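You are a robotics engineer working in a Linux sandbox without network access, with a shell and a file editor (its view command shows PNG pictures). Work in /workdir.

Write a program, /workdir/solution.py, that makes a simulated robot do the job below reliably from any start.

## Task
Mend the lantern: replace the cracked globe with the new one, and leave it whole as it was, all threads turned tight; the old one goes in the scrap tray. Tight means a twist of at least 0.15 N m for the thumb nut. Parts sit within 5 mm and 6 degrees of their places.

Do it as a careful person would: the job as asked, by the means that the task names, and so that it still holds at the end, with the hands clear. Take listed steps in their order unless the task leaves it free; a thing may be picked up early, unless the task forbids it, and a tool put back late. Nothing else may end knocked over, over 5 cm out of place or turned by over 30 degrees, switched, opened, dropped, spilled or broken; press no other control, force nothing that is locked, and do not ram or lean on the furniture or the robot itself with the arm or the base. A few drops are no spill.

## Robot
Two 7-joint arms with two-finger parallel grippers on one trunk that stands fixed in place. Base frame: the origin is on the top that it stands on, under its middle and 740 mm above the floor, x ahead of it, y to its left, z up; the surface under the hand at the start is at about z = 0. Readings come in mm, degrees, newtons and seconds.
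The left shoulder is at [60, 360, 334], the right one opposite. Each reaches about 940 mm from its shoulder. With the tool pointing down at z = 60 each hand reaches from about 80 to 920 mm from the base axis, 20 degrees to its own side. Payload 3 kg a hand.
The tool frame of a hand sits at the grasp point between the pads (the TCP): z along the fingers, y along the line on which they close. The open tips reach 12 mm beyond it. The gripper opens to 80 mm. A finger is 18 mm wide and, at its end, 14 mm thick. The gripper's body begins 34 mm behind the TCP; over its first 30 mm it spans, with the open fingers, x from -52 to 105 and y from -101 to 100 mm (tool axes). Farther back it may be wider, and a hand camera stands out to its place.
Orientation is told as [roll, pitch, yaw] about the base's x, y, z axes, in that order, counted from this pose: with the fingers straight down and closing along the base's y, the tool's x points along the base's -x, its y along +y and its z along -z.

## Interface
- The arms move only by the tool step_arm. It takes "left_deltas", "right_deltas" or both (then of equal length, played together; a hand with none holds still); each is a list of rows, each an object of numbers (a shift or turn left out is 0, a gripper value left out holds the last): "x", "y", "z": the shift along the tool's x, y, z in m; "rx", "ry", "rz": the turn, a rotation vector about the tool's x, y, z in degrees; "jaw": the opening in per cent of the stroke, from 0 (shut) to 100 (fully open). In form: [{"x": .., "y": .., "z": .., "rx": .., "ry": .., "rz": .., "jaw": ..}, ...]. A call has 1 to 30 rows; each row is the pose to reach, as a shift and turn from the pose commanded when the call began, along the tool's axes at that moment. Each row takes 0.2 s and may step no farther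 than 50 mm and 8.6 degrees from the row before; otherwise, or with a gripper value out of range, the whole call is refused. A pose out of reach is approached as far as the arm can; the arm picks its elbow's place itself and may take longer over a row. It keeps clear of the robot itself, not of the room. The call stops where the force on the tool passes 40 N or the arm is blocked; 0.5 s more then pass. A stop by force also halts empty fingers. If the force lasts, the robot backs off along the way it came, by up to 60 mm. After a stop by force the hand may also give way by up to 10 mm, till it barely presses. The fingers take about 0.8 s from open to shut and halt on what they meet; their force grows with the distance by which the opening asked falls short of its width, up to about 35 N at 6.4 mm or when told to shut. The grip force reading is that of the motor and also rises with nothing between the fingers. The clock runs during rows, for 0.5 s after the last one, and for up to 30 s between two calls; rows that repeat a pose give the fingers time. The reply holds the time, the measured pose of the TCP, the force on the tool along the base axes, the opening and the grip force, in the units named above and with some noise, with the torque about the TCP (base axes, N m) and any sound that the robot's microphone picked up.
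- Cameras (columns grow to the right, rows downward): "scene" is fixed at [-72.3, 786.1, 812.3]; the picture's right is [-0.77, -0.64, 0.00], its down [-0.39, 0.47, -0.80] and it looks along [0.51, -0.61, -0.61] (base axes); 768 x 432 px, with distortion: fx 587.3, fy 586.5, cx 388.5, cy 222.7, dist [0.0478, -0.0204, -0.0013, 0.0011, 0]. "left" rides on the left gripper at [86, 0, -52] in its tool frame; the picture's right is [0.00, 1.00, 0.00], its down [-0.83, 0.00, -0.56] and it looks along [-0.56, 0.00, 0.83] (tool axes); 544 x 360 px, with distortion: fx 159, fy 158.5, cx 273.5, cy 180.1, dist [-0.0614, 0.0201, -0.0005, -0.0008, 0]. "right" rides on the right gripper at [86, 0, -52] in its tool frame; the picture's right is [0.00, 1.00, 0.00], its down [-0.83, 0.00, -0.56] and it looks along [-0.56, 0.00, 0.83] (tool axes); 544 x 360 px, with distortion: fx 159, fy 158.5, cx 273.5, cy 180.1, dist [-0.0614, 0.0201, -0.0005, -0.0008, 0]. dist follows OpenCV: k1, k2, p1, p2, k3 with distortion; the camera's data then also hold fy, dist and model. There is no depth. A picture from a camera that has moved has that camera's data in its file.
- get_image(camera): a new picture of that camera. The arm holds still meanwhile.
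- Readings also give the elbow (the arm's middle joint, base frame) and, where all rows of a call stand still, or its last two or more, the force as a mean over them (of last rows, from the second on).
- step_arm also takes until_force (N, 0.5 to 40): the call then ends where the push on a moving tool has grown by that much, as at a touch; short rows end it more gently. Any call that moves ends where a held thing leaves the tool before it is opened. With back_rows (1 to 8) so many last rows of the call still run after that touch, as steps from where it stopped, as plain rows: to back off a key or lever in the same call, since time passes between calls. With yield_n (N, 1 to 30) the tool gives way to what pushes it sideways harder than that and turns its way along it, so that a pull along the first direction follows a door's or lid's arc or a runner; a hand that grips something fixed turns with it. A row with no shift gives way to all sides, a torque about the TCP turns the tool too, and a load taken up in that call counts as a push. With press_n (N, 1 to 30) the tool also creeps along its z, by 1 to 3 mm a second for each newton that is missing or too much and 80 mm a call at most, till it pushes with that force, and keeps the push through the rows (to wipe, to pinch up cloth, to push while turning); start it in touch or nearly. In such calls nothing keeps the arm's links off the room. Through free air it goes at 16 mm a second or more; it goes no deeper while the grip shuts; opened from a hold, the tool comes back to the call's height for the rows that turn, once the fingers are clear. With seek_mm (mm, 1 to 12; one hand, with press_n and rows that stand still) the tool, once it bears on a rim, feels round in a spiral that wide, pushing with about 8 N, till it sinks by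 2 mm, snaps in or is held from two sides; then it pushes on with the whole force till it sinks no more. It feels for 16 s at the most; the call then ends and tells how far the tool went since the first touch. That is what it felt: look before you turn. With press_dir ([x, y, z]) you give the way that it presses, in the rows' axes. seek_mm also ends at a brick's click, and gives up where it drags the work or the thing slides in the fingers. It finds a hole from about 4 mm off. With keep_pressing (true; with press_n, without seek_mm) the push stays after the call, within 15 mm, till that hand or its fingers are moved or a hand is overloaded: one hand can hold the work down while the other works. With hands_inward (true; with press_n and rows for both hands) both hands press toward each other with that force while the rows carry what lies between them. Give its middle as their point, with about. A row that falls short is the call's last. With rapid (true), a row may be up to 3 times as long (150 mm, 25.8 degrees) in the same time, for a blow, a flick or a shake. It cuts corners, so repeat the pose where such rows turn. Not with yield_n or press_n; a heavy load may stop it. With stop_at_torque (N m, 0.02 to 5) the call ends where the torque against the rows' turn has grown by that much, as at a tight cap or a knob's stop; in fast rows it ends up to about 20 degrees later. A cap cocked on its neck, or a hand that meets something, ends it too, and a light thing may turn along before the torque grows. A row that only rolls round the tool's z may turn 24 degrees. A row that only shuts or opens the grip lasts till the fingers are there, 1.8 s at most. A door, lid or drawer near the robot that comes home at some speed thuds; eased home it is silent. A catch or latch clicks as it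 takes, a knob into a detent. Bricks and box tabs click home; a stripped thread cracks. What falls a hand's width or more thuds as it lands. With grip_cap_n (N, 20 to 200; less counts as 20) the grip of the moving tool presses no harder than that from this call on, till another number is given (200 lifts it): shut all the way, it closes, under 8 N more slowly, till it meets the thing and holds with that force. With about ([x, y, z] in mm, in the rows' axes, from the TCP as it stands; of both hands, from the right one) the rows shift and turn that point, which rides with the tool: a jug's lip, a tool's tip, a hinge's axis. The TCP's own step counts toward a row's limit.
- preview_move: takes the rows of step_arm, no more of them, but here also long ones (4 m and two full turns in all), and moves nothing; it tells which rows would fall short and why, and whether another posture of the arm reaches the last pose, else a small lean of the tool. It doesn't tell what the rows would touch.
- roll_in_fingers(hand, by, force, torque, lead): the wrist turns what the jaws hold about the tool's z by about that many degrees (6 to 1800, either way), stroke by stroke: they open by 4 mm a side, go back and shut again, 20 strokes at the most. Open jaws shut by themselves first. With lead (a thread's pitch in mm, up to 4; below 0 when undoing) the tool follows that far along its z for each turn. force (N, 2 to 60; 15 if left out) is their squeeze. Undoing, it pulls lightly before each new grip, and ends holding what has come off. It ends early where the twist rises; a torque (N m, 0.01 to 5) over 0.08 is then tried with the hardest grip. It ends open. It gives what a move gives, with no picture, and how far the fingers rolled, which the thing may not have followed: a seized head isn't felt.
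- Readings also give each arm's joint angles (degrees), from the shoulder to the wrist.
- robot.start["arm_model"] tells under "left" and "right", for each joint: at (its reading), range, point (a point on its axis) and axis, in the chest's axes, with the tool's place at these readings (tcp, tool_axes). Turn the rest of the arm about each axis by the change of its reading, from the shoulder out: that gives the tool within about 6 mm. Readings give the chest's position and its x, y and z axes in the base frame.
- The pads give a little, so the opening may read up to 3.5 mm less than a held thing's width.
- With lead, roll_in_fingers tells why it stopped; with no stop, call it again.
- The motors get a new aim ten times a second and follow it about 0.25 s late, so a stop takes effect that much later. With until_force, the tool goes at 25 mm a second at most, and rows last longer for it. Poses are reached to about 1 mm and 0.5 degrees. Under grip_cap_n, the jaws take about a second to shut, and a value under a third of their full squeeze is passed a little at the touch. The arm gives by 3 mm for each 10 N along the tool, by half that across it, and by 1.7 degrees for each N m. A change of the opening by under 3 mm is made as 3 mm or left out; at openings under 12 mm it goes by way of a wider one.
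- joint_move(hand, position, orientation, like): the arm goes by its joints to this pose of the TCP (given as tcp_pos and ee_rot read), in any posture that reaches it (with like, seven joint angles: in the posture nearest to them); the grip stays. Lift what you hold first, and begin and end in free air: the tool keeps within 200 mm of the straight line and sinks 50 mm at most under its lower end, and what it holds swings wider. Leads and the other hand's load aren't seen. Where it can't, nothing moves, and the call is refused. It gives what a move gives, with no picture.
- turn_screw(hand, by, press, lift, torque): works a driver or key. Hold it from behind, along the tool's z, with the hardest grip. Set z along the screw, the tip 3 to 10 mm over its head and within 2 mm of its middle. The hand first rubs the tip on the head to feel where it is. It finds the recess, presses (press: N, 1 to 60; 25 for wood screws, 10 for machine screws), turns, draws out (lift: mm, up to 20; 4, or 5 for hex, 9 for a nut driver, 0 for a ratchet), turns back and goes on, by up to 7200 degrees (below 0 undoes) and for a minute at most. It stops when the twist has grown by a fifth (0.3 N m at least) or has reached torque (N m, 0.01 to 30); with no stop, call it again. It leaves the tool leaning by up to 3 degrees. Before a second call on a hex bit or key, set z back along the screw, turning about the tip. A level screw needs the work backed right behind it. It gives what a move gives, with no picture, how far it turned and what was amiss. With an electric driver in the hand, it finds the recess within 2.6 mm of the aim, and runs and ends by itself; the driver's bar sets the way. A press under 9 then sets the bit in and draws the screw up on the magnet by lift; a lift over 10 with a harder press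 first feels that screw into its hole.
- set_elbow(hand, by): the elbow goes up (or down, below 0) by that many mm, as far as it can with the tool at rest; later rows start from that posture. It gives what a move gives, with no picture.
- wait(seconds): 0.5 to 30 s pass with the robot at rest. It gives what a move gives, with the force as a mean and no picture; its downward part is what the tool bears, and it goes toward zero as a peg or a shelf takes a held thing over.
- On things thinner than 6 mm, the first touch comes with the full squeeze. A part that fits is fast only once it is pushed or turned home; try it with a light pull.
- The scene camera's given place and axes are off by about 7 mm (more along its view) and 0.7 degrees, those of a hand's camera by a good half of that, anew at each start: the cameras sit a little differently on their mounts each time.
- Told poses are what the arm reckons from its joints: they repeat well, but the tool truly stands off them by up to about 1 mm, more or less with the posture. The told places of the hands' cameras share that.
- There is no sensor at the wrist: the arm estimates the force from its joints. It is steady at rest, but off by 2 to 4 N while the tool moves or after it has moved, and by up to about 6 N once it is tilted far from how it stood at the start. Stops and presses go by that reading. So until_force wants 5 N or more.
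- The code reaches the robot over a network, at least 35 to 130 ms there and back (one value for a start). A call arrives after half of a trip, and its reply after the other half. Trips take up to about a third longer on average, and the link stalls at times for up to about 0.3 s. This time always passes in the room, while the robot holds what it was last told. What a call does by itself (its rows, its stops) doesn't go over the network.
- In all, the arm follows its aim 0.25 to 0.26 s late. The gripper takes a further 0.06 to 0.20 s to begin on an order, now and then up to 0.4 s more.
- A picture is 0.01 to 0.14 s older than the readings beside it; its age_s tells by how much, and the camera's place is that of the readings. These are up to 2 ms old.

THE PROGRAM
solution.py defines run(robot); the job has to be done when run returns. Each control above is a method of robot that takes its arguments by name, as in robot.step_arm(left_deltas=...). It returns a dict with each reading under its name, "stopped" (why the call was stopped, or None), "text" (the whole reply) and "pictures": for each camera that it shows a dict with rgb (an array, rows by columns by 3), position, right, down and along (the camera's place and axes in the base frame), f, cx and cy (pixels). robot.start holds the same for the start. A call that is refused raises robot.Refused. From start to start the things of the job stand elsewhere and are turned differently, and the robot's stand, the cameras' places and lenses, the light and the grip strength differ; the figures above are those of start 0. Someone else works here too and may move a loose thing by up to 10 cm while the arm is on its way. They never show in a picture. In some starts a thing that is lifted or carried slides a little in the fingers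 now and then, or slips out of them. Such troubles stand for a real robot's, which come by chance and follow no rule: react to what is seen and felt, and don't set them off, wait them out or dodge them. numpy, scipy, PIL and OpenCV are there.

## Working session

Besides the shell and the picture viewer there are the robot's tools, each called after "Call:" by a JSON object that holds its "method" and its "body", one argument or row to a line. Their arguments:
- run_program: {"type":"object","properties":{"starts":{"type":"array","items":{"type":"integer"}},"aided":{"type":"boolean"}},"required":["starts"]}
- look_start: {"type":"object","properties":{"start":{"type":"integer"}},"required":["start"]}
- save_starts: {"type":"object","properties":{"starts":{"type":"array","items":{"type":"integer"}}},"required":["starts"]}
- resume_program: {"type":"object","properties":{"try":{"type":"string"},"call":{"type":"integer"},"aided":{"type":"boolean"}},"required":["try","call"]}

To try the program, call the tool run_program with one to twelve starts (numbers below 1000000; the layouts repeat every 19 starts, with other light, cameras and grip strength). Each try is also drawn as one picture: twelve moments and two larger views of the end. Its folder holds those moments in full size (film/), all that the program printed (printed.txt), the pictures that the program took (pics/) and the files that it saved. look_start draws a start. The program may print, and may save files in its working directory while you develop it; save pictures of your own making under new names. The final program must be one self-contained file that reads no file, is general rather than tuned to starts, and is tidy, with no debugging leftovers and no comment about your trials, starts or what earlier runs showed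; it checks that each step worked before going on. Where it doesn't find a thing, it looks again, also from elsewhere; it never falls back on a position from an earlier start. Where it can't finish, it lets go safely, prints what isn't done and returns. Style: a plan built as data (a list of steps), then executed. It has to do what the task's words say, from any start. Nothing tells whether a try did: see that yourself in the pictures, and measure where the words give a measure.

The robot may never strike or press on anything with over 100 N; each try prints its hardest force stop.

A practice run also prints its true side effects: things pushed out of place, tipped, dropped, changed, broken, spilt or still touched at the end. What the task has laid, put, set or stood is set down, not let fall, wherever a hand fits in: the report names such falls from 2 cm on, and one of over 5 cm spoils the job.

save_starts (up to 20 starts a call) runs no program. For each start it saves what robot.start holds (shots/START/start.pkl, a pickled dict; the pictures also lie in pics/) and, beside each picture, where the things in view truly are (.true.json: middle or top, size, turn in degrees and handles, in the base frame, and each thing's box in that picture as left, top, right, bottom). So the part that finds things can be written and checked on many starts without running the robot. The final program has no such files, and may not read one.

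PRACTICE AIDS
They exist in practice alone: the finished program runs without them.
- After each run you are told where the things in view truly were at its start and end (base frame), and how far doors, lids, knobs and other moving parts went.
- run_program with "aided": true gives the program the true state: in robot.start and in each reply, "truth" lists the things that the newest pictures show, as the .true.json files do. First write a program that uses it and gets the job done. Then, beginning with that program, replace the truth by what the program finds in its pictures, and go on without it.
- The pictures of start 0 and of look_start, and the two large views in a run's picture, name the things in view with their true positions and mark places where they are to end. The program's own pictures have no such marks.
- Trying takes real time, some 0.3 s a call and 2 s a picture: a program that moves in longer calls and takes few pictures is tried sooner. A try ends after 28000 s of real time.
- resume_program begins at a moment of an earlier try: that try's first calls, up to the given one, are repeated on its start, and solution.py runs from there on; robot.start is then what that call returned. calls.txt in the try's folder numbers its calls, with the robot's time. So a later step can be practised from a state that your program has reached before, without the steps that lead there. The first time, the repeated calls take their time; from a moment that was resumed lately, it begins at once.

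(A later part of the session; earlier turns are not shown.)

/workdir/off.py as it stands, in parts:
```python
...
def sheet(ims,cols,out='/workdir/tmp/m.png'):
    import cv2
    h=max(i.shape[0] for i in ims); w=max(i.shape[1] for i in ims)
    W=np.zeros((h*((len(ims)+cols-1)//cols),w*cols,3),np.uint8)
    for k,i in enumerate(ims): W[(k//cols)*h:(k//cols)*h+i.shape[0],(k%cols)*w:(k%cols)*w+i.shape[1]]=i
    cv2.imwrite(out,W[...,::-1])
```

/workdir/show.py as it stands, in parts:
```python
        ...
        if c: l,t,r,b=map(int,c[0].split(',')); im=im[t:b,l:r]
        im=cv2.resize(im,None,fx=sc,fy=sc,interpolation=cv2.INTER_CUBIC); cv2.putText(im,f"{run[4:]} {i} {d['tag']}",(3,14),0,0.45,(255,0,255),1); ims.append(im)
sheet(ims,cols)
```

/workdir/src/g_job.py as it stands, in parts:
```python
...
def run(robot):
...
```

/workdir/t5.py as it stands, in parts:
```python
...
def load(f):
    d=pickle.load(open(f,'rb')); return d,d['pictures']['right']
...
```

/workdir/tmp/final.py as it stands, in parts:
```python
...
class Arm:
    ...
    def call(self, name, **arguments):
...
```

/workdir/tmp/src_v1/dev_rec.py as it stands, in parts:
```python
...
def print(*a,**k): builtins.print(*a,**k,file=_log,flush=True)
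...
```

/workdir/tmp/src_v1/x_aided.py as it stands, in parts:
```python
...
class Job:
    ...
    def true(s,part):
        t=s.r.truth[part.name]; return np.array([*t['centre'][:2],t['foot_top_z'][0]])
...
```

Call:
{"method": "run_program", "body": {
  "starts": [200,201,202,203,204,205,206,207,208,209,210,211]
}}

```text
start 200: the program ran to its end; ended at 931 s after 398 calls; force stops 0; side effects: none; picture: runs/017_start200/film.png
truly, at the start (base frame, mm): gas lantern base middle [315.0, 210.0, 129.0], turned -121.0 degrees; new globe middle [305.0, 33.0, 41.0], turned -116.0 degrees; globe guard middle [315.0, 210.0, 167.0], turned -121.0 degrees; lantern shade middle [315.0, 210.0, 220.0], turned -121.0 degrees; vent cap middle [315.0, 210.0, 240.0], turned -121.0 degrees; thumb nut middle [315.0, 210.0, 255.0], turned -121.0 degrees; cracked globe middle [315.0, 210.0, 159.0], turned -121.0 degrees; scrap top [524.0, -91.0, 4.0], turned -97.0 degrees; leaflet middle [632.0, 464.0, 133.0], turned -73.0 degrees
truly, at the end (base frame, mm): gas lantern base middle [315.0, 210.0, 129.0], turned -121.0 degrees; new globe middle [316.0, 210.0, 159.0], turned -146.0 degrees; globe guard middle [314.0, 209.0, 167.0], turned -120.0 degrees; lantern shade middle [315.0, 210.0, 219.0], turned -115.0 degrees; vent cap middle [315.0, 209.0, 240.0], turned -124.0 degrees; thumb nut middle [315.0, 210.0, 255.0], turned -127.0 degrees; cracked globe middle [521.0, -93.0, 45.0], turned -151.0 degrees; scrap top [524.0, -91.0, 4.0], turned -97.0 degrees
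move the left arm out of the way
find the lantern, the new globe and the scrap tray
unscrew the thumb nut and set it aside
lift off the vent cap
lift off the shade
lift off the globe guard
  trouble: it slipped out of the fingers
put the cracked globe into the scrap tray
fit the new globe
  trouble: the new globe is not in sight
put the globe guard back
put the shade back
put the vent cap back
  trouble: it slipped out of the fingers
set the thumb nut on its thread
turn the thumb nut tight
look the work over
The lantern is mended.

start 201: the program ran to its end; ended at 784 s after 314 calls; force stops 0; side effects: none; picture: runs/017_start201/film.png
truly, at the start (base frame, mm): gas lantern base middle [492.0, 179.0, 129.0], turned -101.0 degrees; new globe middle [148.0, -8.0, 41.0], turned -54.0 degrees; globe guard middle [492.0, 179.0, 167.0], turned -101.0 degrees; lantern shade middle [492.0, 179.0, 220.0], turned -101.0 degrees; vent cap middle [492.0, 179.0, 240.0], turned -101.0 degrees; thumb nut middle [492.0, 179.0, 255.0], turned -101.0 degrees; cracked globe middle [492.0, 179.0, 159.0], turned -101.0 degrees; scrap top [487.0, -212.0, 4.0], turned -62.0 degrees
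truly, at the end (base frame, mm): gas lantern base middle [492.0, 179.0, 129.0], turned -101.0 degrees; new globe middle [492.0, 179.0, 159.0], turned -114.0 degrees; globe guard middle [493.0, 181.0, 167.0], turned -109.0 degrees; lantern shade middle [492.0, 179.0, 219.0], turned -97.0 degrees; vent cap middle [492.0, 179.0, 240.0], turned -95.0 degrees; thumb nut middle [492.0, 179.0, 255.0], turned -155.0 degrees; cracked globe middle [486.0, -210.0, 45.0], turned -71.0 degrees; scrap top [487.0, -212.0, 4.0], turned -62.0 degrees
move the left arm out of the way
find the lantern, the new globe and the scrap tray
unscrew the thumb nut and set it aside
lift off the vent cap
lift off the shade
lift off the globe guard
put the cracked globe into the scrap tray
fit the new globe
put the globe guard back
put the shade back
put the vent cap back
set the thumb nut on its thread
turn the thumb nut tight
look the work over
The lantern is mended.

start 202: the program ran to its end; ended at 847 s after 333 calls; force stops 0; side effects: none; picture: runs/017_start202/film.png
truly, at the start (base frame, mm): gas lantern base middle [220.0, 215.0, 129.0], turned -124.0 degrees; new globe middle [358.0, -23.0, 41.0], turned 155.0 degrees; globe guard middle [220.0, 215.0, 167.0], turned -124.0 degrees; lantern shade middle [220.0, 215.0, 220.0], turned -124.0 degrees; vent cap middle [220.0, 215.0, 240.0], turned -124.0 degrees; thumb nut middle [220.0, 215.0, 255.0], turned -124.0 degrees; cracked globe middle [220.0, 215.0, 159.0], turned -124.0 degrees; scrap top [198.0, -78.0, 4.0], turned -72.0 degrees
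truly, at the end (base frame, mm): gas lantern base middle [220.0, 215.0, 129.0], turned -124.0 degrees; new globe middle [220.0, 215.0, 159.0], turned 95.0 degrees; globe guard middle [223.0, 215.0, 167.0], turned -120.0 degrees; lantern shade middle [221.0, 215.0, 219.0], turned -125.0 degrees; vent cap middle [220.0, 215.0, 240.0], turned -123.0 degrees; thumb nut middle [220.0, 215.0, 255.0], turned -87.0 degrees; cracked globe middle [201.0, -77.0, 45.0], turned -94.0 degrees; scrap top [198.0, -78.0, 4.0], turned -72.0 degrees
move the left arm out of the way
find the lantern, the new globe and the scrap tray
unscrew the thumb nut and set it aside
lift off the vent cap
lift off the shade
lift off the globe guard
put the cracked globe into the scrap tray
fit the new globe
put the globe guard back
put the shade back
put the vent cap back
set the thumb nut on its thread
turn the thumb nut tight
look the work over
The lantern is mended.

start 203: the program ran to its end; ended at 1063 s after 527 calls; force stops 1, the hardest at 40 N; side effects: none; picture: runs/017_start203/film.png
truly, at the start (base frame, mm): gas lantern base middle [460.0, 137.0, 129.0], turned -83.0 degrees; new globe middle [318.0, -23.0, 41.0], turned 154.0 degrees; globe guard middle [460.0, 137.0, 167.0], turned -83.0 degrees; lantern shade middle [460.0, 137.0, 220.0], turned -83.0 degrees; vent cap middle [460.0, 137.0, 240.0], turned -83.0 degrees; thumb nut middle [460.0, 137.0, 255.0], turned -83.0 degrees; cracked globe middle [460.0, 137.0, 159.0], turned -83.0 degrees; scrap top [279.0, -257.0, 4.0], turned -118.0 degrees
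truly, at the end (base frame, mm): gas lantern base middle [460.0, 137.0, 129.0], turned -83.0 degrees; new globe middle [461.0, 138.0, 159.0], turned 102.0 degrees; globe guard middle [460.0, 140.0, 167.0], turned -76.0 degrees; lantern shade middle [460.0, 138.0, 219.0], turned -81.0 degrees; vent cap middle [460.0, 138.0, 240.0], turned -84.0 degrees; thumb nut middle [460.0, 137.0, 255.0], turned -168.0 degrees; cracked globe middle [279.0, -252.0, 45.0], turned -50.0 degrees; scrap top [279.0, -257.0, 4.0], turned -118.0 degrees
move the left arm out of the way
find the lantern, the new globe and the scrap tray
unscrew the thumb nut and set it aside
  trouble: it slipped out of the fingers
lift off the vent cap
lift off the shade
lift off the globe guard
put the cracked globe into the scrap tray
fit the new globe
  trouble: it slipped out of the fingers
put the globe guard back
put the shade back
put the vent cap back
set the thumb nut on its thread
turn the thumb nut tight
look the work over
The lantern is mended.

start 204: the program ran to its end; ended at 769 s after 293 calls; force stops 0; side effects: none; picture: runs/017_start204/film.png
truly, at the start (base frame, mm): gas lantern base middle [286.0, 169.0, 129.0], turned -89.0 degrees; new globe middle [457.0, -72.0, 41.0], turned -90.0 degrees; globe guard middle [286.0, 169.0, 167.0], turned -89.0 degrees; lantern shade middle [286.0, 169.0, 220.0], turned -89.0 degrees; vent cap middle [286.0, 169.0, 240.0], turned -89.0 degrees; thumb nut middle [286.0, 169.0, 255.0], turned -89.0 degrees; cracked globe middle [286.0, 169.0, 159.0], turned -89.0 degrees; scrap top [474.0, -221.0, 4.0], turned -70.0 degrees; leaflet middle [624.0, 534.0, 133.0], turned -89.0 degrees
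truly, at the end (base frame, mm): gas lantern base middle [286.0, 168.0, 129.0], turned -90.0 degrees; new globe middle [286.0, 167.0, 159.0], turned 180.0 degrees; globe guard middle [284.0, 168.0, 167.0], turned -90.0 degrees; lantern shade middle [285.0, 168.0, 219.0], turned -89.0 degrees; vent cap middle [285.0, 168.0, 240.0], turned -89.0 degrees; thumb nut middle [286.0, 168.0, 255.0], turned -53.0 degrees; cracked globe middle [476.0, -223.0, 45.0], turned -89.0 degrees; scrap top [474.0, -221.0, 4.0], turned -70.0 degrees
move the left arm out of the way
find the lantern, the new globe and the scrap tray
unscrew the thumb nut and set it aside
lift off the vent cap
lift off the shade
lift off the globe guard
put the cracked globe into the scrap tray
fit the new globe
put the globe guard back
put the shade back
put the vent cap back
set the thumb nut on its thread
turn the thumb nut tight
look the work over
The lantern is mended.

start 205: the program ran to its end; ended at 782 s after 313 calls; force stops 0; side effects: none; picture: runs/017_start205/film.png
truly, at the start (base frame, mm): gas lantern base middle [231.0, 177.0, 129.0], turned -174.0 degrees; new globe middle [358.0, 4.0, 41.0], turned 37.0 degrees; globe guard middle [231.0, 177.0, 167.0], turned -174.0 degrees; lantern shade middle [231.0, 177.0, 220.0], turned -174.0 degrees; vent cap middle [231.0, 177.0, 240.0], turned -174.0 degrees; thumb nut middle [231.0, 177.0, 255.0], turned -174.0 degrees; cracked globe middle [231.0, 177.0, 159.0], turned -174.0 degrees; scrap top [386.0, -185.0, 4.0], turned -117.0 degrees; leaflet middle [615.0, 417.0, 133.0], turned -90.0 degrees
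truly, at the end (base frame, mm): gas lantern base middle [232.0, 177.0, 129.0], turned -174.0 degrees; new globe middle [232.0, 177.0, 159.0], turned 37.0 degrees; globe guard middle [233.0, 177.0, 167.0], turned -174.0 degrees; lantern shade middle [232.0, 177.0, 219.0], turned -174.0 degrees; vent cap middle [232.0, 177.0, 240.0], turned -171.0 degrees; thumb nut middle [232.0, 177.0, 255.0], turned -95.0 degrees; cracked globe middle [387.0, -184.0, 45.0], turned -174.0 degrees; scrap top [386.0, -185.0, 4.0], turned -117.0 degrees
move the left arm out of the way
find the lantern, the new globe and the scrap tray
unscrew the thumb nut and set it aside
lift off the vent cap
lift off the shade
lift off the globe guard
put the cracked globe into the scrap tray
fit the new globe
put the globe guard back
put the shade back
put the vent cap back
set the thumb nut on its thread
turn the thumb nut tight
look the work over
The lantern is mended.

start 206: the program ran to its end; ended at 815 s after 344 calls; force stops 0; side effects: none; picture: runs/017_start206/film.png
truly, at the start (base frame, mm): gas lantern base middle [493.0, 17.0, 129.0], turned -173.0 degrees; new globe middle [282.0, 74.0, 41.0], turned -107.0 degrees; globe guard middle [493.0, 17.0, 167.0], turned -173.0 degrees; lantern shade middle [493.0, 17.0, 220.0], turned -173.0 degrees; vent cap middle [493.0, 17.0, 240.0], turned -173.0 degrees; thumb nut middle [493.0, 17.0, 255.0], turned -173.0 degrees; cracked globe middle [493.0, 17.0, 159.0], turned -173.0 degrees; scrap top [272.0, -155.0, 4.0], turned -96.0 degrees; leaflet middle [580.0, 362.0, 133.0], turned -77.0 degrees
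truly, at the end (base frame, mm): gas lantern base middle [493.0, 17.0, 129.0], turned -173.0 degrees; new globe middle [493.0, 17.0, 159.0], turned -107.0 degrees; globe guard middle [490.0, 19.0, 167.0], turned 179.0 degrees; lantern shade middle [493.0, 17.0, 220.0], turned -173.0 degrees; vent cap middle [493.0, 17.0, 240.0], turned -173.0 degrees; thumb nut middle [493.0, 17.0, 256.0], turned -119.0 degrees; cracked globe middle [275.0, -157.0, 45.0], turned -143.0 degrees; scrap top [272.0, -155.0, 4.0], turned -96.0 degrees
move the left arm out of the way
find the lantern, the new globe and the scrap tray
unscrew the thumb nut and set it aside
lift off the vent cap
lift off the shade
lift off the globe guard
put the cracked globe into the scrap tray
fit the new globe
put the globe guard back
  trouble: the globe guard does not sit down
put the shade back
put the vent cap back
set the thumb nut on its thread
turn the thumb nut tight
look the work over
The lantern is mended.

start 207: the program ran to its end; ended at 887 s after 386 calls; force stops 0; side effects: none; picture: runs/017_start207/film.png
truly, at the start (base frame, mm): gas lantern base middle [206.0, 127.0, 129.0], turned -67.0 degrees; new globe middle [365.0, 150.0, 41.0], turned 117.0 degrees; globe guard middle [206.0, 127.0, 167.0], turned -67.0 degrees; lantern shade middle [206.0, 127.0, 220.0], turned -67.0 degrees; vent cap middle [206.0, 127.0, 240.0], turned -67.0 degrees; thumb nut middle [206.0, 127.0, 255.0], turned -67.0 degrees; cracked globe middle [206.0, 127.0, 159.0], turned -67.0 degrees; scrap top [236.0, -120.0, 4.0], turned -120.0 degrees; leaflet middle [559.0, 375.0, 133.0], turned -86.0 degrees
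truly, at the end (base frame, mm): gas lantern base middle [206.0, 127.0, 129.0], turned -67.0 degrees; new globe middle [206.0, 127.0, 159.0], turned 177.0 degrees; globe guard middle [208.0, 128.0, 167.0], turned -62.0 degrees; lantern shade middle [206.0, 127.0, 219.0], turned -53.0 degrees; vent cap middle [206.0, 127.0, 240.0], turned -64.0 degrees; thumb nut middle [206.0, 127.0, 255.0], turned -88.0 degrees; cracked globe middle [238.0, -120.0, 45.0], turned -67.0 degrees; scrap top [236.0, -120.0, 4.0], turned -120.0 degrees
move the left arm out of the way
find the lantern, the new globe and the scrap tray
unscrew the thumb nut and set it aside
lift off the vent cap
lift off the shade
lift off the globe guard
put the cracked globe into the scrap tray
fit the new globe
put the globe guard back
put the shade back
  trouble: the lantern shade is not in sight
put the vent cap back
set the thumb nut on its thread
turn the thumb nut tight
look the work over
The lantern is mended.

start 208: the program ran to its end; ended at 1638 s after 714 calls; force stops 0; side effects: none; picture: runs/017_start208/film.png
truly, at the start (base frame, mm): gas lantern base middle [330.0, 107.0, 129.0], turned -103.0 degrees; new globe middle [350.0, -44.0, 41.0], turned -66.0 degrees; globe guard middle [330.0, 107.0, 167.0], turned -103.0 degrees; lantern shade middle [330.0, 107.0, 220.0], turned -103.0 degrees; vent cap middle [330.0, 107.0, 240.0], turned -103.0 degrees; thumb nut middle [330.0, 107.0, 255.0], turned -103.0 degrees; cracked globe middle [330.0, 107.0, 159.0], turned -103.0 degrees; scrap top [200.0, -106.0, 4.0], turned 42.0 degrees; leaflet middle [604.0, 459.0, 133.0], turned -88.0 degrees
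truly, at the end (base frame, mm): gas lantern base middle [327.0, 103.0, 129.0], turned 67.0 degrees; new globe middle [327.0, 103.0, 159.0], turned -64.0 degrees; globe guard middle [325.0, 102.0, 167.0], turned 66.0 degrees; lantern shade middle [327.0, 103.0, 219.0], turned 71.0 degrees; vent cap middle [327.0, 103.0, 240.0], turned 70.0 degrees; thumb nut middle [327.0, 103.0, 255.0], turned 79.0 degrees; cracked globe middle [198.0, -107.0, 45.0], turned 80.0 degrees; scrap top [200.0, -106.0, 4.0], turned 42.0 degrees
move the left arm out of the way
find the lantern, the new globe and the scrap tray
unscrew the thumb nut and set it aside
  trouble: it slipped out of the fingers
lift off the vent cap
lift off the shade
lift off the globe guard
put the cracked globe into the scrap tray
fit the new globe
put the globe guard back
put the shade back
put the vent cap back
set the thumb nut on its thread
  trouble: it slipped out of the fingers
  trouble: it slipped out of the fingers
  trouble: it slipped out of the fingers
  trouble: it slipped out of the fingers
  trouble: it slipped out of the fingers
  trouble: the thumb nut is not in sight
  trouble: it slipped out of the fingers
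  trouble: the thumb nut is not in sight
turn the thumb nut tight
look the work over
The lantern is mended.

start 209: the program ran to its end; ended at 833 s after 331 calls; force stops 0; side effects: none; picture: runs/017_start209/film.png
truly, at the start (base frame, mm): gas lantern base middle [409.0, 201.0, 129.0], turned -41.0 degrees; new globe middle [306.0, 54.0, 41.0], turned 50.0 degrees; globe guard middle [409.0, 201.0, 167.0], turned -41.0 degrees; lantern shade middle [409.0, 201.0, 220.0], turned -41.0 degrees; vent cap middle [409.0, 201.0, 240.0], turned -41.0 degrees; thumb nut middle [409.0, 201.0, 255.0], turned -41.0 degrees; cracked globe middle [409.0, 201.0, 159.0], turned -41.0 degrees; scrap top [384.0, -145.0, 4.0], turned -70.0 degrees
truly, at the end (base frame, mm): gas lantern base middle [409.0, 201.0, 129.0], turned -42.0 degrees; new globe middle [409.0, 202.0, 159.0], turned -11.0 degrees; globe guard middle [411.0, 202.0, 167.0], turned -44.0 degrees; lantern shade middle [408.0, 202.0, 219.0], turned -92.0 degrees; vent cap middle [408.0, 201.0, 240.0], turned -133.0 degrees; thumb nut middle [409.0, 201.0, 255.0], turned -35.0 degrees; cracked globe middle [386.0, -142.0, 45.0], turned -161.0 degrees; scrap top [384.0, -145.0, 4.0], turned -70.0 degrees
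move the left arm out of the way
find the lantern, the new globe and the scrap tray
unscrew the thumb nut and set it aside
lift off the vent cap
lift off the shade
lift off the globe guard
put the cracked globe into the scrap tray
fit the new globe
put the globe guard back
put the shade back
put the vent cap back
set the thumb nut on its thread
  trouble: it slipped out of the fingers
turn the thumb nut tight
look the work over
The lantern is mended.

start 210: the program ran to its end; ended at 879 s after 358 calls; force stops 0; side effects: none; picture: runs/017_start210/film.png
truly, at the start (base frame, mm): gas lantern base middle [367.0, 207.0, 129.0], turned -105.0 degrees; new globe middle [338.0, 56.0, 41.0], turned -70.0 degrees; globe guard middle [367.0, 207.0, 167.0], turned -105.0 degrees; lantern shade middle [367.0, 207.0, 220.0], turned -105.0 degrees; vent cap middle [367.0, 207.0, 240.0], turned -105.0 degrees; thumb nut middle [367.0, 207.0, 255.0], turned -105.0 degrees; cracked globe middle [367.0, 207.0, 159.0], turned -105.0 degrees; scrap top [332.0, -159.0, 4.0], turned -93.0 degrees; leaflet middle [590.0, 479.0, 133.0], turned -80.0 degrees
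truly, at the end (base frame, mm): gas lantern base middle [366.0, 207.0, 129.0], turned -105.0 degrees; new globe middle [367.0, 207.0, 159.0], turned -100.0 degrees; globe guard middle [367.0, 207.0, 167.0], turned -105.0 degrees; lantern shade middle [367.0, 207.0, 219.0], turned -98.0 degrees; vent cap middle [367.0, 207.0, 240.0], turned -125.0 degrees; thumb nut middle [366.0, 207.0, 255.0], turned -154.0 degrees; cracked globe middle [336.0, -159.0, 45.0], turned 165.0 degrees; scrap top [332.0, -159.0, 4.0], turned -93.0 degrees
move the left arm out of the way
find the lantern, the new globe and the scrap tray
unscrew the thumb nut and set it aside
lift off the vent cap
lift off the shade
lift off the globe guard
put the cracked globe into the scrap tray
fit the new globe
put the globe guard back
put the shade back
put the vent cap back
  trouble: the vent cap is not in sight
  trouble: it slipped out of the fingers
set the thumb nut on its thread
turn the thumb nut tight
look the work over
The lantern is mended.

start 211: the program ran to its end; ended at 792 s after 298 calls; force stops 0; side effects: none; picture: runs/017_start211/film.png
truly, at the start (base frame, mm): gas lantern base middle [295.0, 213.0, 129.0], turned -104.0 degrees; new globe middle [428.0, 65.0, 41.0], turned 44.0 degrees; globe guard middle [295.0, 213.0, 167.0], turned -104.0 degrees; lantern shade middle [295.0, 213.0, 220.0], turned -104.0 degrees; vent cap middle [295.0, 213.0, 240.0], turned -104.0 degrees; thumb nut middle [295.0, 213.0, 255.0], turned -104.0 degrees; cracked globe middle [295.0, 213.0, 159.0], turned -104.0 degrees; scrap top [220.0, -78.0, 4.0], turned -102.0 degrees; leaflet middle [569.0, 435.0, 133.0], turned -104.0 degrees
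truly, at the end (base frame, mm): gas lantern base middle [295.0, 213.0, 129.0], turned -104.0 degrees; new globe middle [294.0, 213.0, 159.0], turned -17.0 degrees; globe guard middle [294.0, 214.0, 167.0], turned -104.0 degrees; lantern shade middle [294.0, 213.0, 219.0], turned -104.0 degrees; vent cap middle [295.0, 213.0, 240.0], turned -103.0 degrees; thumb nut middle [295.0, 213.0, 255.0], turned -82.0 degrees; cracked globe middle [222.0, -79.0, 45.0], turned 16.0 degrees; scrap top [220.0, -78.0, 4.0], turned -102.0 degrees
move the left arm out of the way
find the lantern, the new globe and the scrap tray
unscrew the thumb nut and set it aside
lift off the vent cap
lift off the shade
lift off the globe guard
put the cracked globe into the scrap tray
fit the new globe
put the globe guard back
put the shade back
put the vent cap back
set the thumb nut on its thread
turn the thumb nut tight
look the work over
The lantern is mended.
```

View /workdir/runs/017_start208/film.png

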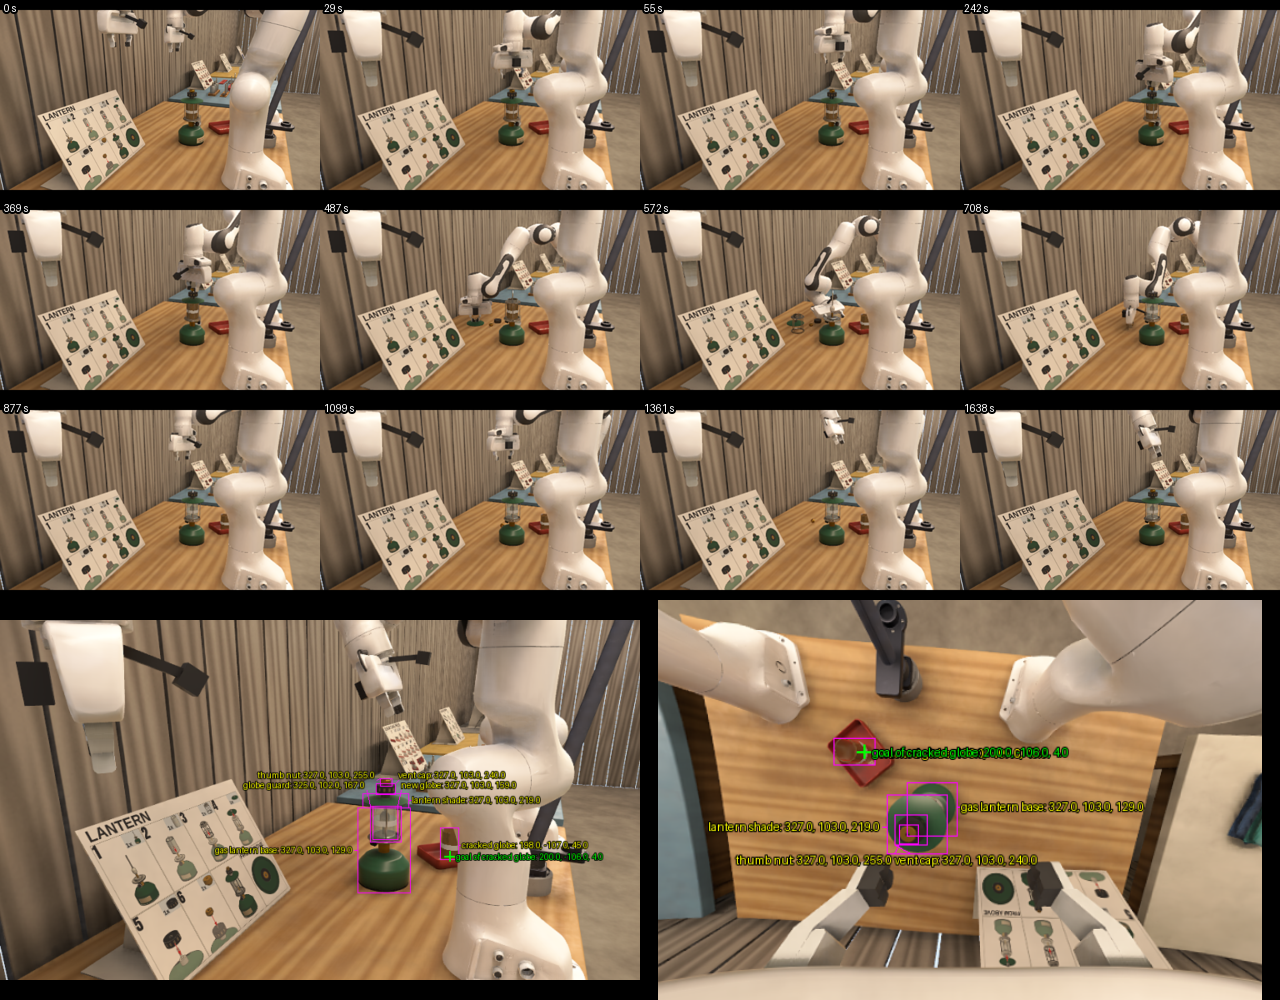

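```bash
cd /workdir; cp solution.py tmp/good_017.py; ls runs/017_start208 runs/017_start208/pics | head -20; ls runs/017_start208/pics | wc -l; grep -n "roll_in\|wait" runs/017_start208/calls.txt | tr '\n' ';'; python3 -c "
import json; d=json.load(open('shots/0/pics/000_scene.true.json')); print({k:v for k,v in d.items() if k!='things'}); [print(t) for t in d['things']]"
```

```text
runs/017_start208:
calls.txt
film
film.png
pics
printed.txt
solution.py

runs/017_start208/pics:
000_left.json
000_left.png
000_right.json
000_right.png
000_scene.json
000_scene.png
003_right.json
003_right.png
006_right.json
006_right.png
008_right.json
444
41:41 138.9 s roll_in_fingers;42:42 212.0 s roll_in_fingers;43:43 242.2 s roll_in_fingers;47:47 249.1 s wait;81:81 369.1 s roll_in_fingers;82:82 415.4 s roll_in_fingers;294:294 717.0 s wait;331:331 779.5 s wait;369:369 852.3 s wait;406:406 929.9 s wait;443:443 999.1 s wait;568:568 1244.5 s wait;692:692 1512.0 s roll_in_fingers;693:693 1572.7 s roll_in_fingers;694:694 1607.1 s roll_in_fingers;{'time_s': 0.0}
{'name': 'gas lantern base', 'centre': [409.0, 201.0, 129.0], 'size': [128.0, 128.0, 258.0], 'yaw': -41.0, 'tilt': 0, 'foot_top_z': [0.0, 259.0], 'box': [354, 263, 425, 345]}
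{'name': 'new globe', 'centre': [306.0, 54.0, 41.0], 'size': [58.0, 58.0, 82.0], 'yaw': 50.0, 'tilt': 0, 'foot_top_z': [0.0, 82.0], 'box': [464, 257, 499, 310]}
{'name': 'globe guard', 'centre': [409.0, 201.0, 167.0], 'size': [73.0, 73.0, 98.0], 'yaw': -41.0, 'tilt': 0, 'foot_top_z': [118.0, 216.0], 'box': [368, 250, 411, 286]}
{'name': 'lantern shade', 'centre': [409.0, 201.0, 220.0], 'size': [108.0, 105.0, 24.0], 'yaw': -41.0, 'tilt': 0, 'foot_top_z': [208.0, 232.0], 'box': [356, 212, 422, 253]}
{'name': 'vent cap', 'centre': [409.0, 201.0, 240.0], 'size': [46.0, 44.0, 17.0], 'yaw': -41.0, 'tilt': 0, 'foot_top_z': [231.0, 248.0], 'box': [374, 205, 403, 228]}
{'name': 'thumb nut', 'centre': [409.0, 201.0, 255.0], 'size': [25.0, 25.0, 14.0], 'yaw': -41.0, 'tilt': 0, 'foot_top_z': [248.0, 262.0], 'box': [380, 200, 397, 215]}
{'name': 'cracked globe', 'centre': [409.0, 201.0, 159.0], 'size': [58.0, 58.0, 82.0], 'yaw': -41.0, 'tilt': 0, 'foot_top_z': [118.0, 200.0], 'box': [371, 250, 405, 282]}
{'name': 'scrap', 'top': [384.0, -145.0, 4.0], 'size': [144.0, 114.0], 'yaw': -70.0}
{'name': 'leaflet', 'centre': [638.0, 404.0, 133.0], 'size': [420.0, 193.0, 265.0], 'yaw': -96.0, 'tilt': 0, 'foot_top_z': [0.0, 265.0], 'box': [36, 154, 344, 430]}
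```

```bash
cd /workdir; ls runs/017_start208/pics | grep png | tr '\n' ' ' | sed 's/_right.png//g' | cut -c1-1100; cat > pv.py <<'E'
"""pv.py cols scale run:call,call[:l,t,r,b]"""
from off import *
import cv2
cols,sc=int(sys.argv[1]),float(sys.argv[2]); ims=[]
for a in sys.argv[3:]:
    run,idx,*c=a.split(':')
    for i in idx.split(','):
        im=cv2.imread(glob.glob(f'/workdir/runs/{run}/pics/{int(i):03d}_[rl]*.png')[0])[...,::-1]
        if c: l,t,r,b=map(int,c[0].split(',')); im=im[t:b,l:r]
        im=cv2.resize(im,None,fx=sc,fy=sc,interpolation=cv2.INTER_CUBIC); cv2.putText(im,f"{run[4:]} {i}",(3,14),0,0.45,(255,0,255),1); ims.append(im)
sheet(ims,cols)
E
sed -n '41,90p' runs/017_start208/calls.txt | tr '\n' ';'
```

```text
000_left.png 000 000_scene.png 003 006 008 011 013 017 019 022 027 029 032 036 039 041 043 064 066 068 070 072 076 078 080 084 086 088 090 103 108 111 114 116 118 124 128 132 134 136 138 147 152 155 157 159 161 171 175 178 180 182 184 195 199 202 204 206 208 217 226 229 232 234 236 244 253 256 259 261 263 267 276 279 281 284 286 294 302 305 307 309 311 325 327 329 331 333 336 338 340 344 346 348 350 363 365 368 370 372 375 377 379 382 384 387 389 403 405 407 409 411 415 417 419 422 424 426 428 442 444 446 448 450 453 455 457 460 463 465 467 480 482 484 486 488 491 493 495 499 501 503 505 514 521 523 525 529 531 535 537 539 541 543 546 548 550 554 556 558 562 564 566 568 577 584 586 588 592 594 596 609 611 613 615 617 620 622 624 628 630 633 636 638 640 644 646 648 650 652 655 657 659 663 665 667 671 673 675 677 685 693 695 697 700 702 704 712 721 724 726 728 730 741 743 745 748 750 752 754 756 
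41 138.9 s roll_in_fingers;42 212.0 s roll_in_fingers;43 242.2 s roll_in_fingers;44 243.0 s step_arm;45 244.4 s step_arm;46 245.6 s step_arm;47 249.1 s wait;48 250.3 s step_arm;49 251.4 s step_arm;50 257.4 s joint_move;51 257.5 s get_image;52 259.0 s joint_move;53 259.1 s get_image;54 261.6 s joint_move;55 261.6 s get_image;56 266.2 s joint_move;57 266.3 s get_image;58 268.6 s joint_move;59 268.6 s get_image;60 272.7 s joint_move;61 273.6 s step_arm;62 273.6 s get_image;63 277.6 s step_arm;64 277.6 s get_image;65 280.8 s step_arm;66 280.8 s get_image;67 281.9 s step_arm;68 287.5 s joint_move;69 287.5 s get_image;70 293.0 s joint_move;71 293.0 s get_image;72 294.0 s step_arm;73 294.0 s get_image;74 294.9 s step_arm;75 294.9 s get_image;76 297.3 s step_arm;77 298.1 s step_arm;78 298.8 s step_arm;79 299.6 s step_arm;80 300.5 s step_arm;81 369.1 s roll_in_fingers;82 415.4 s roll_in_fingers;83 416.1 s step_arm;84 417.6 s step_arm;85 420.9 s step_arm;86 421.0 s get_image;87 423.4 s step_arm;88 424.4 s step_arm;89 425.6 s step_arm;90 426.9 s step_arm;
```

```bash
cd /workdir; python3 pv.py 4 1.7 017_start208:41,43,88,90,116,118,724,726,728,730,741,745:180,90,370,300
```

```text
(no output)
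```

View /workdir/tmp/m.png

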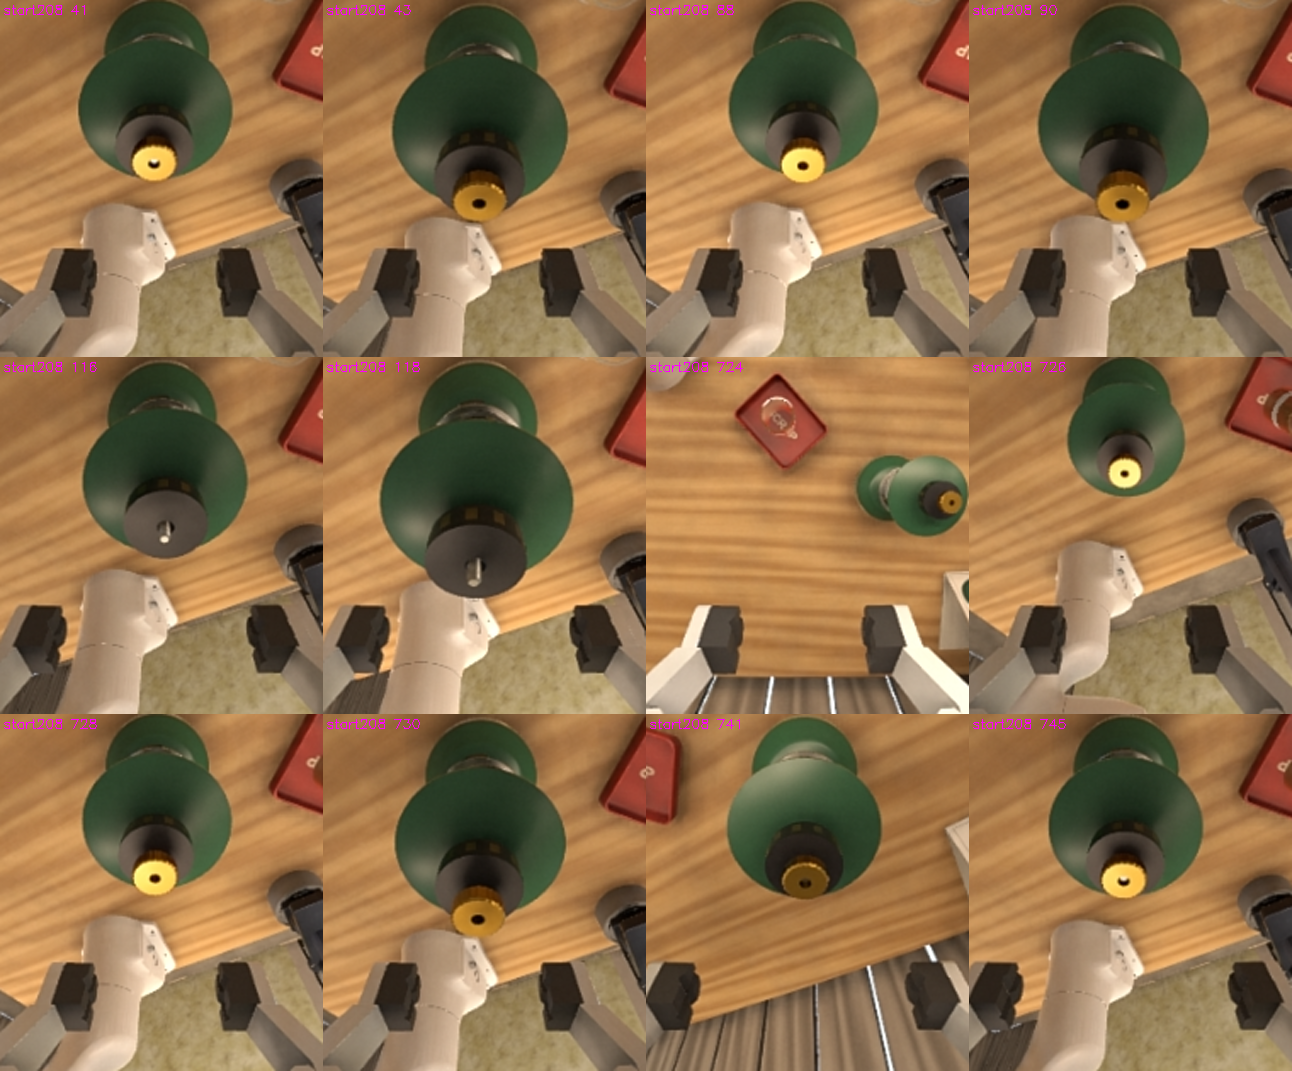

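```bash
cd /workdir; cat > solution.py <<'E'
def run(robot):
    def show():
        r=robot.get_image(camera='scene')
        print([(t['name'][-5:],t['centre'],t['yaw']) for t in r['truth'] if 'base' in t['name'] or 'nut' in t['name'] or 'cap' in t['name']])
    show()
    for _ in range(3):
        r=robot.roll_in_fingers(hand='right',force=30,by=-1800,lead=-1.0)
        print(r['right_tcp_pos'],r['right_ee_rot'],r['right_moment'],r['right_gripper_width'],r['text'].split('chest axes')[1].split('\n')[1:]); show()
        if r['stopped']: break
E
```

```text
(no output)
```

Call:
{"method": "resume_program", "body": {
  "try": "017_start208",
  "call": 80,
  "aided": true
}}

```text
start 208: the program ran to its end; ended at 377 s after 3 calls; force stops 0; side effects: gl nut is still touched; picture: runs/018_start208/film.png
truly, at the start (base frame, mm): gas lantern base middle [330.0, 107.0, 129.0], turned -103.0 degrees; new globe middle [350.0, -44.0, 41.0], turned -66.0 degrees; globe guard middle [330.0, 107.0, 167.0], turned -103.0 degrees; lantern shade middle [330.0, 107.0, 220.0], turned -103.0 degrees; vent cap middle [330.0, 107.0, 240.0], turned -103.0 degrees; thumb nut middle [330.0, 107.0, 255.0], turned -103.0 degrees; cracked globe middle [330.0, 107.0, 159.0], turned -103.0 degrees; scrap top [200.0, -106.0, 4.0], turned 42.0 degrees; leaflet middle [604.0, 459.0, 133.0], turned -88.0 degrees
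truly, at the end (base frame, mm): gas lantern base middle [336.0, 100.0, 129.0], turned 143.0 degrees; new globe middle [350.0, -44.0, 41.0], turned -66.0 degrees; globe guard middle [332.0, 102.0, 167.0], turned 141.0 degrees; lantern shade middle [335.0, 100.0, 220.0], turned 140.0 degrees; vent cap middle [335.0, 100.0, 240.0], turned 140.0 degrees; thumb nut middle [335.0, 100.0, 267.0], turned -18.0 degrees; cracked globe middle [335.0, 100.0, 159.0], turned 137.0 degrees; scrap top [200.0, -106.0, 4.0], turned 42.0 degrees; scrap tray middle [200.0, -106.0, 15.0], turned 42.0 degrees
[(' base', [329.0, 107.0, 129.0], -103.0), ('t cap', [330.0, 106.0, 240.0], -103.0), ('b nut', [329.0, 107.0, 261.0], -4.0)]
[327.8, 102.0, 276.6] [0.3, -0.1, 168.9] [0.08, -0.09, -0.12] 23.8 ['fingers rolled: -792.0', 'strokes: 7', 'stopped: it has come off its thread and is still held']
[(' base', [336.0, 100.0, 129.0], 143.0), ('t cap', [335.0, 100.0, 240.0], 140.0), ('b nut', [335.0, 100.0, 267.0], -18.0)]
```

```bash
cd /workdir; cat > solution.py <<'E'
def run(robot):
    def show(r):
        print(r['right_tcp_pos'],r['right_ee_rot'],r['right_ft_force'],r['right_moment'],r['right_gripper_width'],r['text'].split('chest axes')[1].split('\n')[1:] if 'chest axes' in r['text'] else '')
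        r=robot.get_image(camera='scene')
        print('    ',[(t['name'][-5:],t['centre'],t['yaw'],t['tilt']) for t in r['truth'] if 'base' in t['name'] or 'nut' in t['name']])
    show(robot.start)
    show(robot.step_arm(right_deltas=[{'jaw':0}]))
    for k in range(8):
        show(robot.step_arm(right_deltas=[{'z':-0.0005,'rz':-22.0},{'z':-0.0005,'rz':-22.0}] if k>=4 else [{'z':-0.001}]*3))
E
```

```text
(no output)
```

Call:
{"method": "resume_program", "body": {
  "try": "017_start208",
  "call": 80,
  "aided": true
}}

```text
start 208: the program ran to its end; ended at 312 s after 19 calls; force stops 0; side effects: gl nut is still touched; picture: runs/019_start208/film.png
truly, at the start (base frame, mm): gas lantern base middle [330.0, 107.0, 129.0], turned -103.0 degrees; new globe middle [350.0, -44.0, 41.0], turned -66.0 degrees; globe guard middle [330.0, 107.0, 167.0], turned -103.0 degrees; lantern shade middle [330.0, 107.0, 220.0], turned -103.0 degrees; vent cap middle [330.0, 107.0, 240.0], turned -103.0 degrees; thumb nut middle [330.0, 107.0, 255.0], turned -103.0 degrees; cracked globe middle [330.0, 107.0, 159.0], turned -103.0 degrees; scrap top [200.0, -106.0, 4.0], turned 42.0 degrees; leaflet middle [604.0, 459.0, 133.0], turned -88.0 degrees
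truly, at the end (base frame, mm): gas lantern base middle [329.0, 107.0, 129.0], turned -103.0 degrees; new globe middle [350.0, -44.0, 41.0], turned -66.0 degrees; globe guard middle [330.0, 106.0, 167.0], turned -103.0 degrees; lantern shade middle [330.0, 106.0, 220.0], turned -103.0 degrees; vent cap middle [330.0, 106.0, 240.0], turned -103.0 degrees; thumb nut middle [329.0, 107.0, 267.0], turned 84.0 degrees; cracked globe middle [329.0, 106.0, 159.0], turned -103.0 degrees; scrap top [200.0, -106.0, 4.0], turned 42.0 degrees; scrap tray middle [200.0, -106.0, 15.0], turned 42.0 degrees
[329.2, 106.1, 268.9] [-0.2, -0.3, 150.4] [-0.2, -1.4, 0.8] [0.02, 0.03, -0.14] 46.1 []
     [(' base', [329.0, 107.0, 129.0], -103.0, 0), ('b nut', [329.0, 107.0, 261.0], -4.0, 0)]
[329.5, 106.6, 269.0] [-0.3, -0.3, 150.4] [1.2, 0.5, 0.7] [0.1, -0.03, -0.17] 24.1 []
     [(' base', [329.0, 107.0, 129.0], -103.0, 0), ('b nut', [329.0, 107.0, 261.0], -4.0, 0)]
[329.4, 106.9, 270.6] [-0.3, -0.3, 150.4] [0.5, -0.9, 0.7] [0.0, -0.06, -0.1] 24.1 []
     [(' base', [329.0, 107.0, 129.0], -103.0, 0), ('b nut', [330.0, 107.0, 264.0], -4.0, 0)]
[329.0, 106.4, 270.8] [-0.2, -0.3, 150.4] [1.1, -0.7, 0.1] [0.12, 0.08, -0.11] 24.1 []
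     [(' base', [329.0, 107.0, 129.0], -103.0, 0), ('b nut', [329.0, 106.0, 263.0], -4.0, 0)]
[329.2, 106.3, 271.8] [-0.2, -0.3, 150.4] [0.4, -1.5, 0.5] [0.12, 0.02, -0.1] 24.1 []
     [(' base', [329.0, 107.0, 129.0], -103.0, 0), ('b nut', [329.0, 106.0, 264.0], -4.0, 0)]
[329.2, 106.4, 272.5] [-0.2, -0.3, 150.4] [-0.4, -1.4, 1.5] [0.04, -0.05, -0.09] 24.1 []
     [(' base', [329.0, 107.0, 129.0], -103.0, 0), ('b nut', [329.0, 106.0, 265.0], -4.0, 0)]
[329.1, 106.5, 273.6] [-0.1, -0.2, 172.1] [0.9, -1.2, -0.2] [0.03, 0.08, -0.13] 24.1 []
     [(' base', [329.0, 107.0, 129.0], -103.0, 0), ('b nut', [329.0, 106.0, 266.0], 18.0, 0)]
[329.0, 106.5, 274.1] [-0.2, 0.1, -165.9] [0.1, -0.6, 0.9] [0.0, 0.0, -0.2] 24.1 []
     [(' base', [329.0, 107.0, 129.0], -103.0, 0), ('b nut', [329.0, 107.0, 267.0], 40.0, 0)]
[328.9, 106.5, 273.8] [-0.2, 0.1, -143.8] [0.6, -1.7, 1.7] [0.16, 0.13, -0.1] 24.1 []
     [(' base', [329.0, 107.0, 129.0], -103.0, 0), ('b nut', [329.0, 107.0, 266.0], 62.0, 0)]
[329.0, 106.2, 274.6] [-0.2, 0.1, -121.7] [-0.1, -1.4, 0.0] [0.04, 0.08, -0.14] 24.1 []
     [(' base', [329.0, 107.0, 129.0], -103.0, 0), ('b nut', [329.0, 107.0, 267.0], 84.0, 0)]
```

```bash
cd /workdir; sed -n '286,296p;322,332p;360,370p' runs/017_start208/calls.txt | tr '\n' ';'; python3 pv.py 5 1.3 017_start208:309,311,336,338,340,348,350,375,377,379,387,389,415,417,419,426,428,453,455,457:175,90,370,300
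```

```text
286 706.0 s step_arm;287 706.8 s step_arm;288 707.5 s step_arm;289 708.3 s step_arm;290 709.0 s step_arm;291 710.2 s step_arm;292 712.2 s step_arm;293 713.5 s step_arm;294 717.0 s wait;295 718.6 s step_arm;296 719.8 s step_arm;322 767.1 s get_image;323 769.5 s step_arm;324 770.2 s step_arm;325 770.9 s step_arm;326 771.7 s step_arm;327 772.4 s step_arm;328 773.6 s step_arm;329 774.9 s step_arm;330 776.0 s step_arm;331 779.5 s wait;332 781.7 s step_arm;360 836.3 s step_arm;361 837.0 s step_arm;362 837.8 s step_arm;363 838.5 s step_arm;364 839.2 s step_arm;365 840.2 s step_arm;366 845.4 s step_arm;367 847.6 s step_arm;368 848.8 s step_arm;369 852.3 s wait;370 855.2 s step_arm;
```

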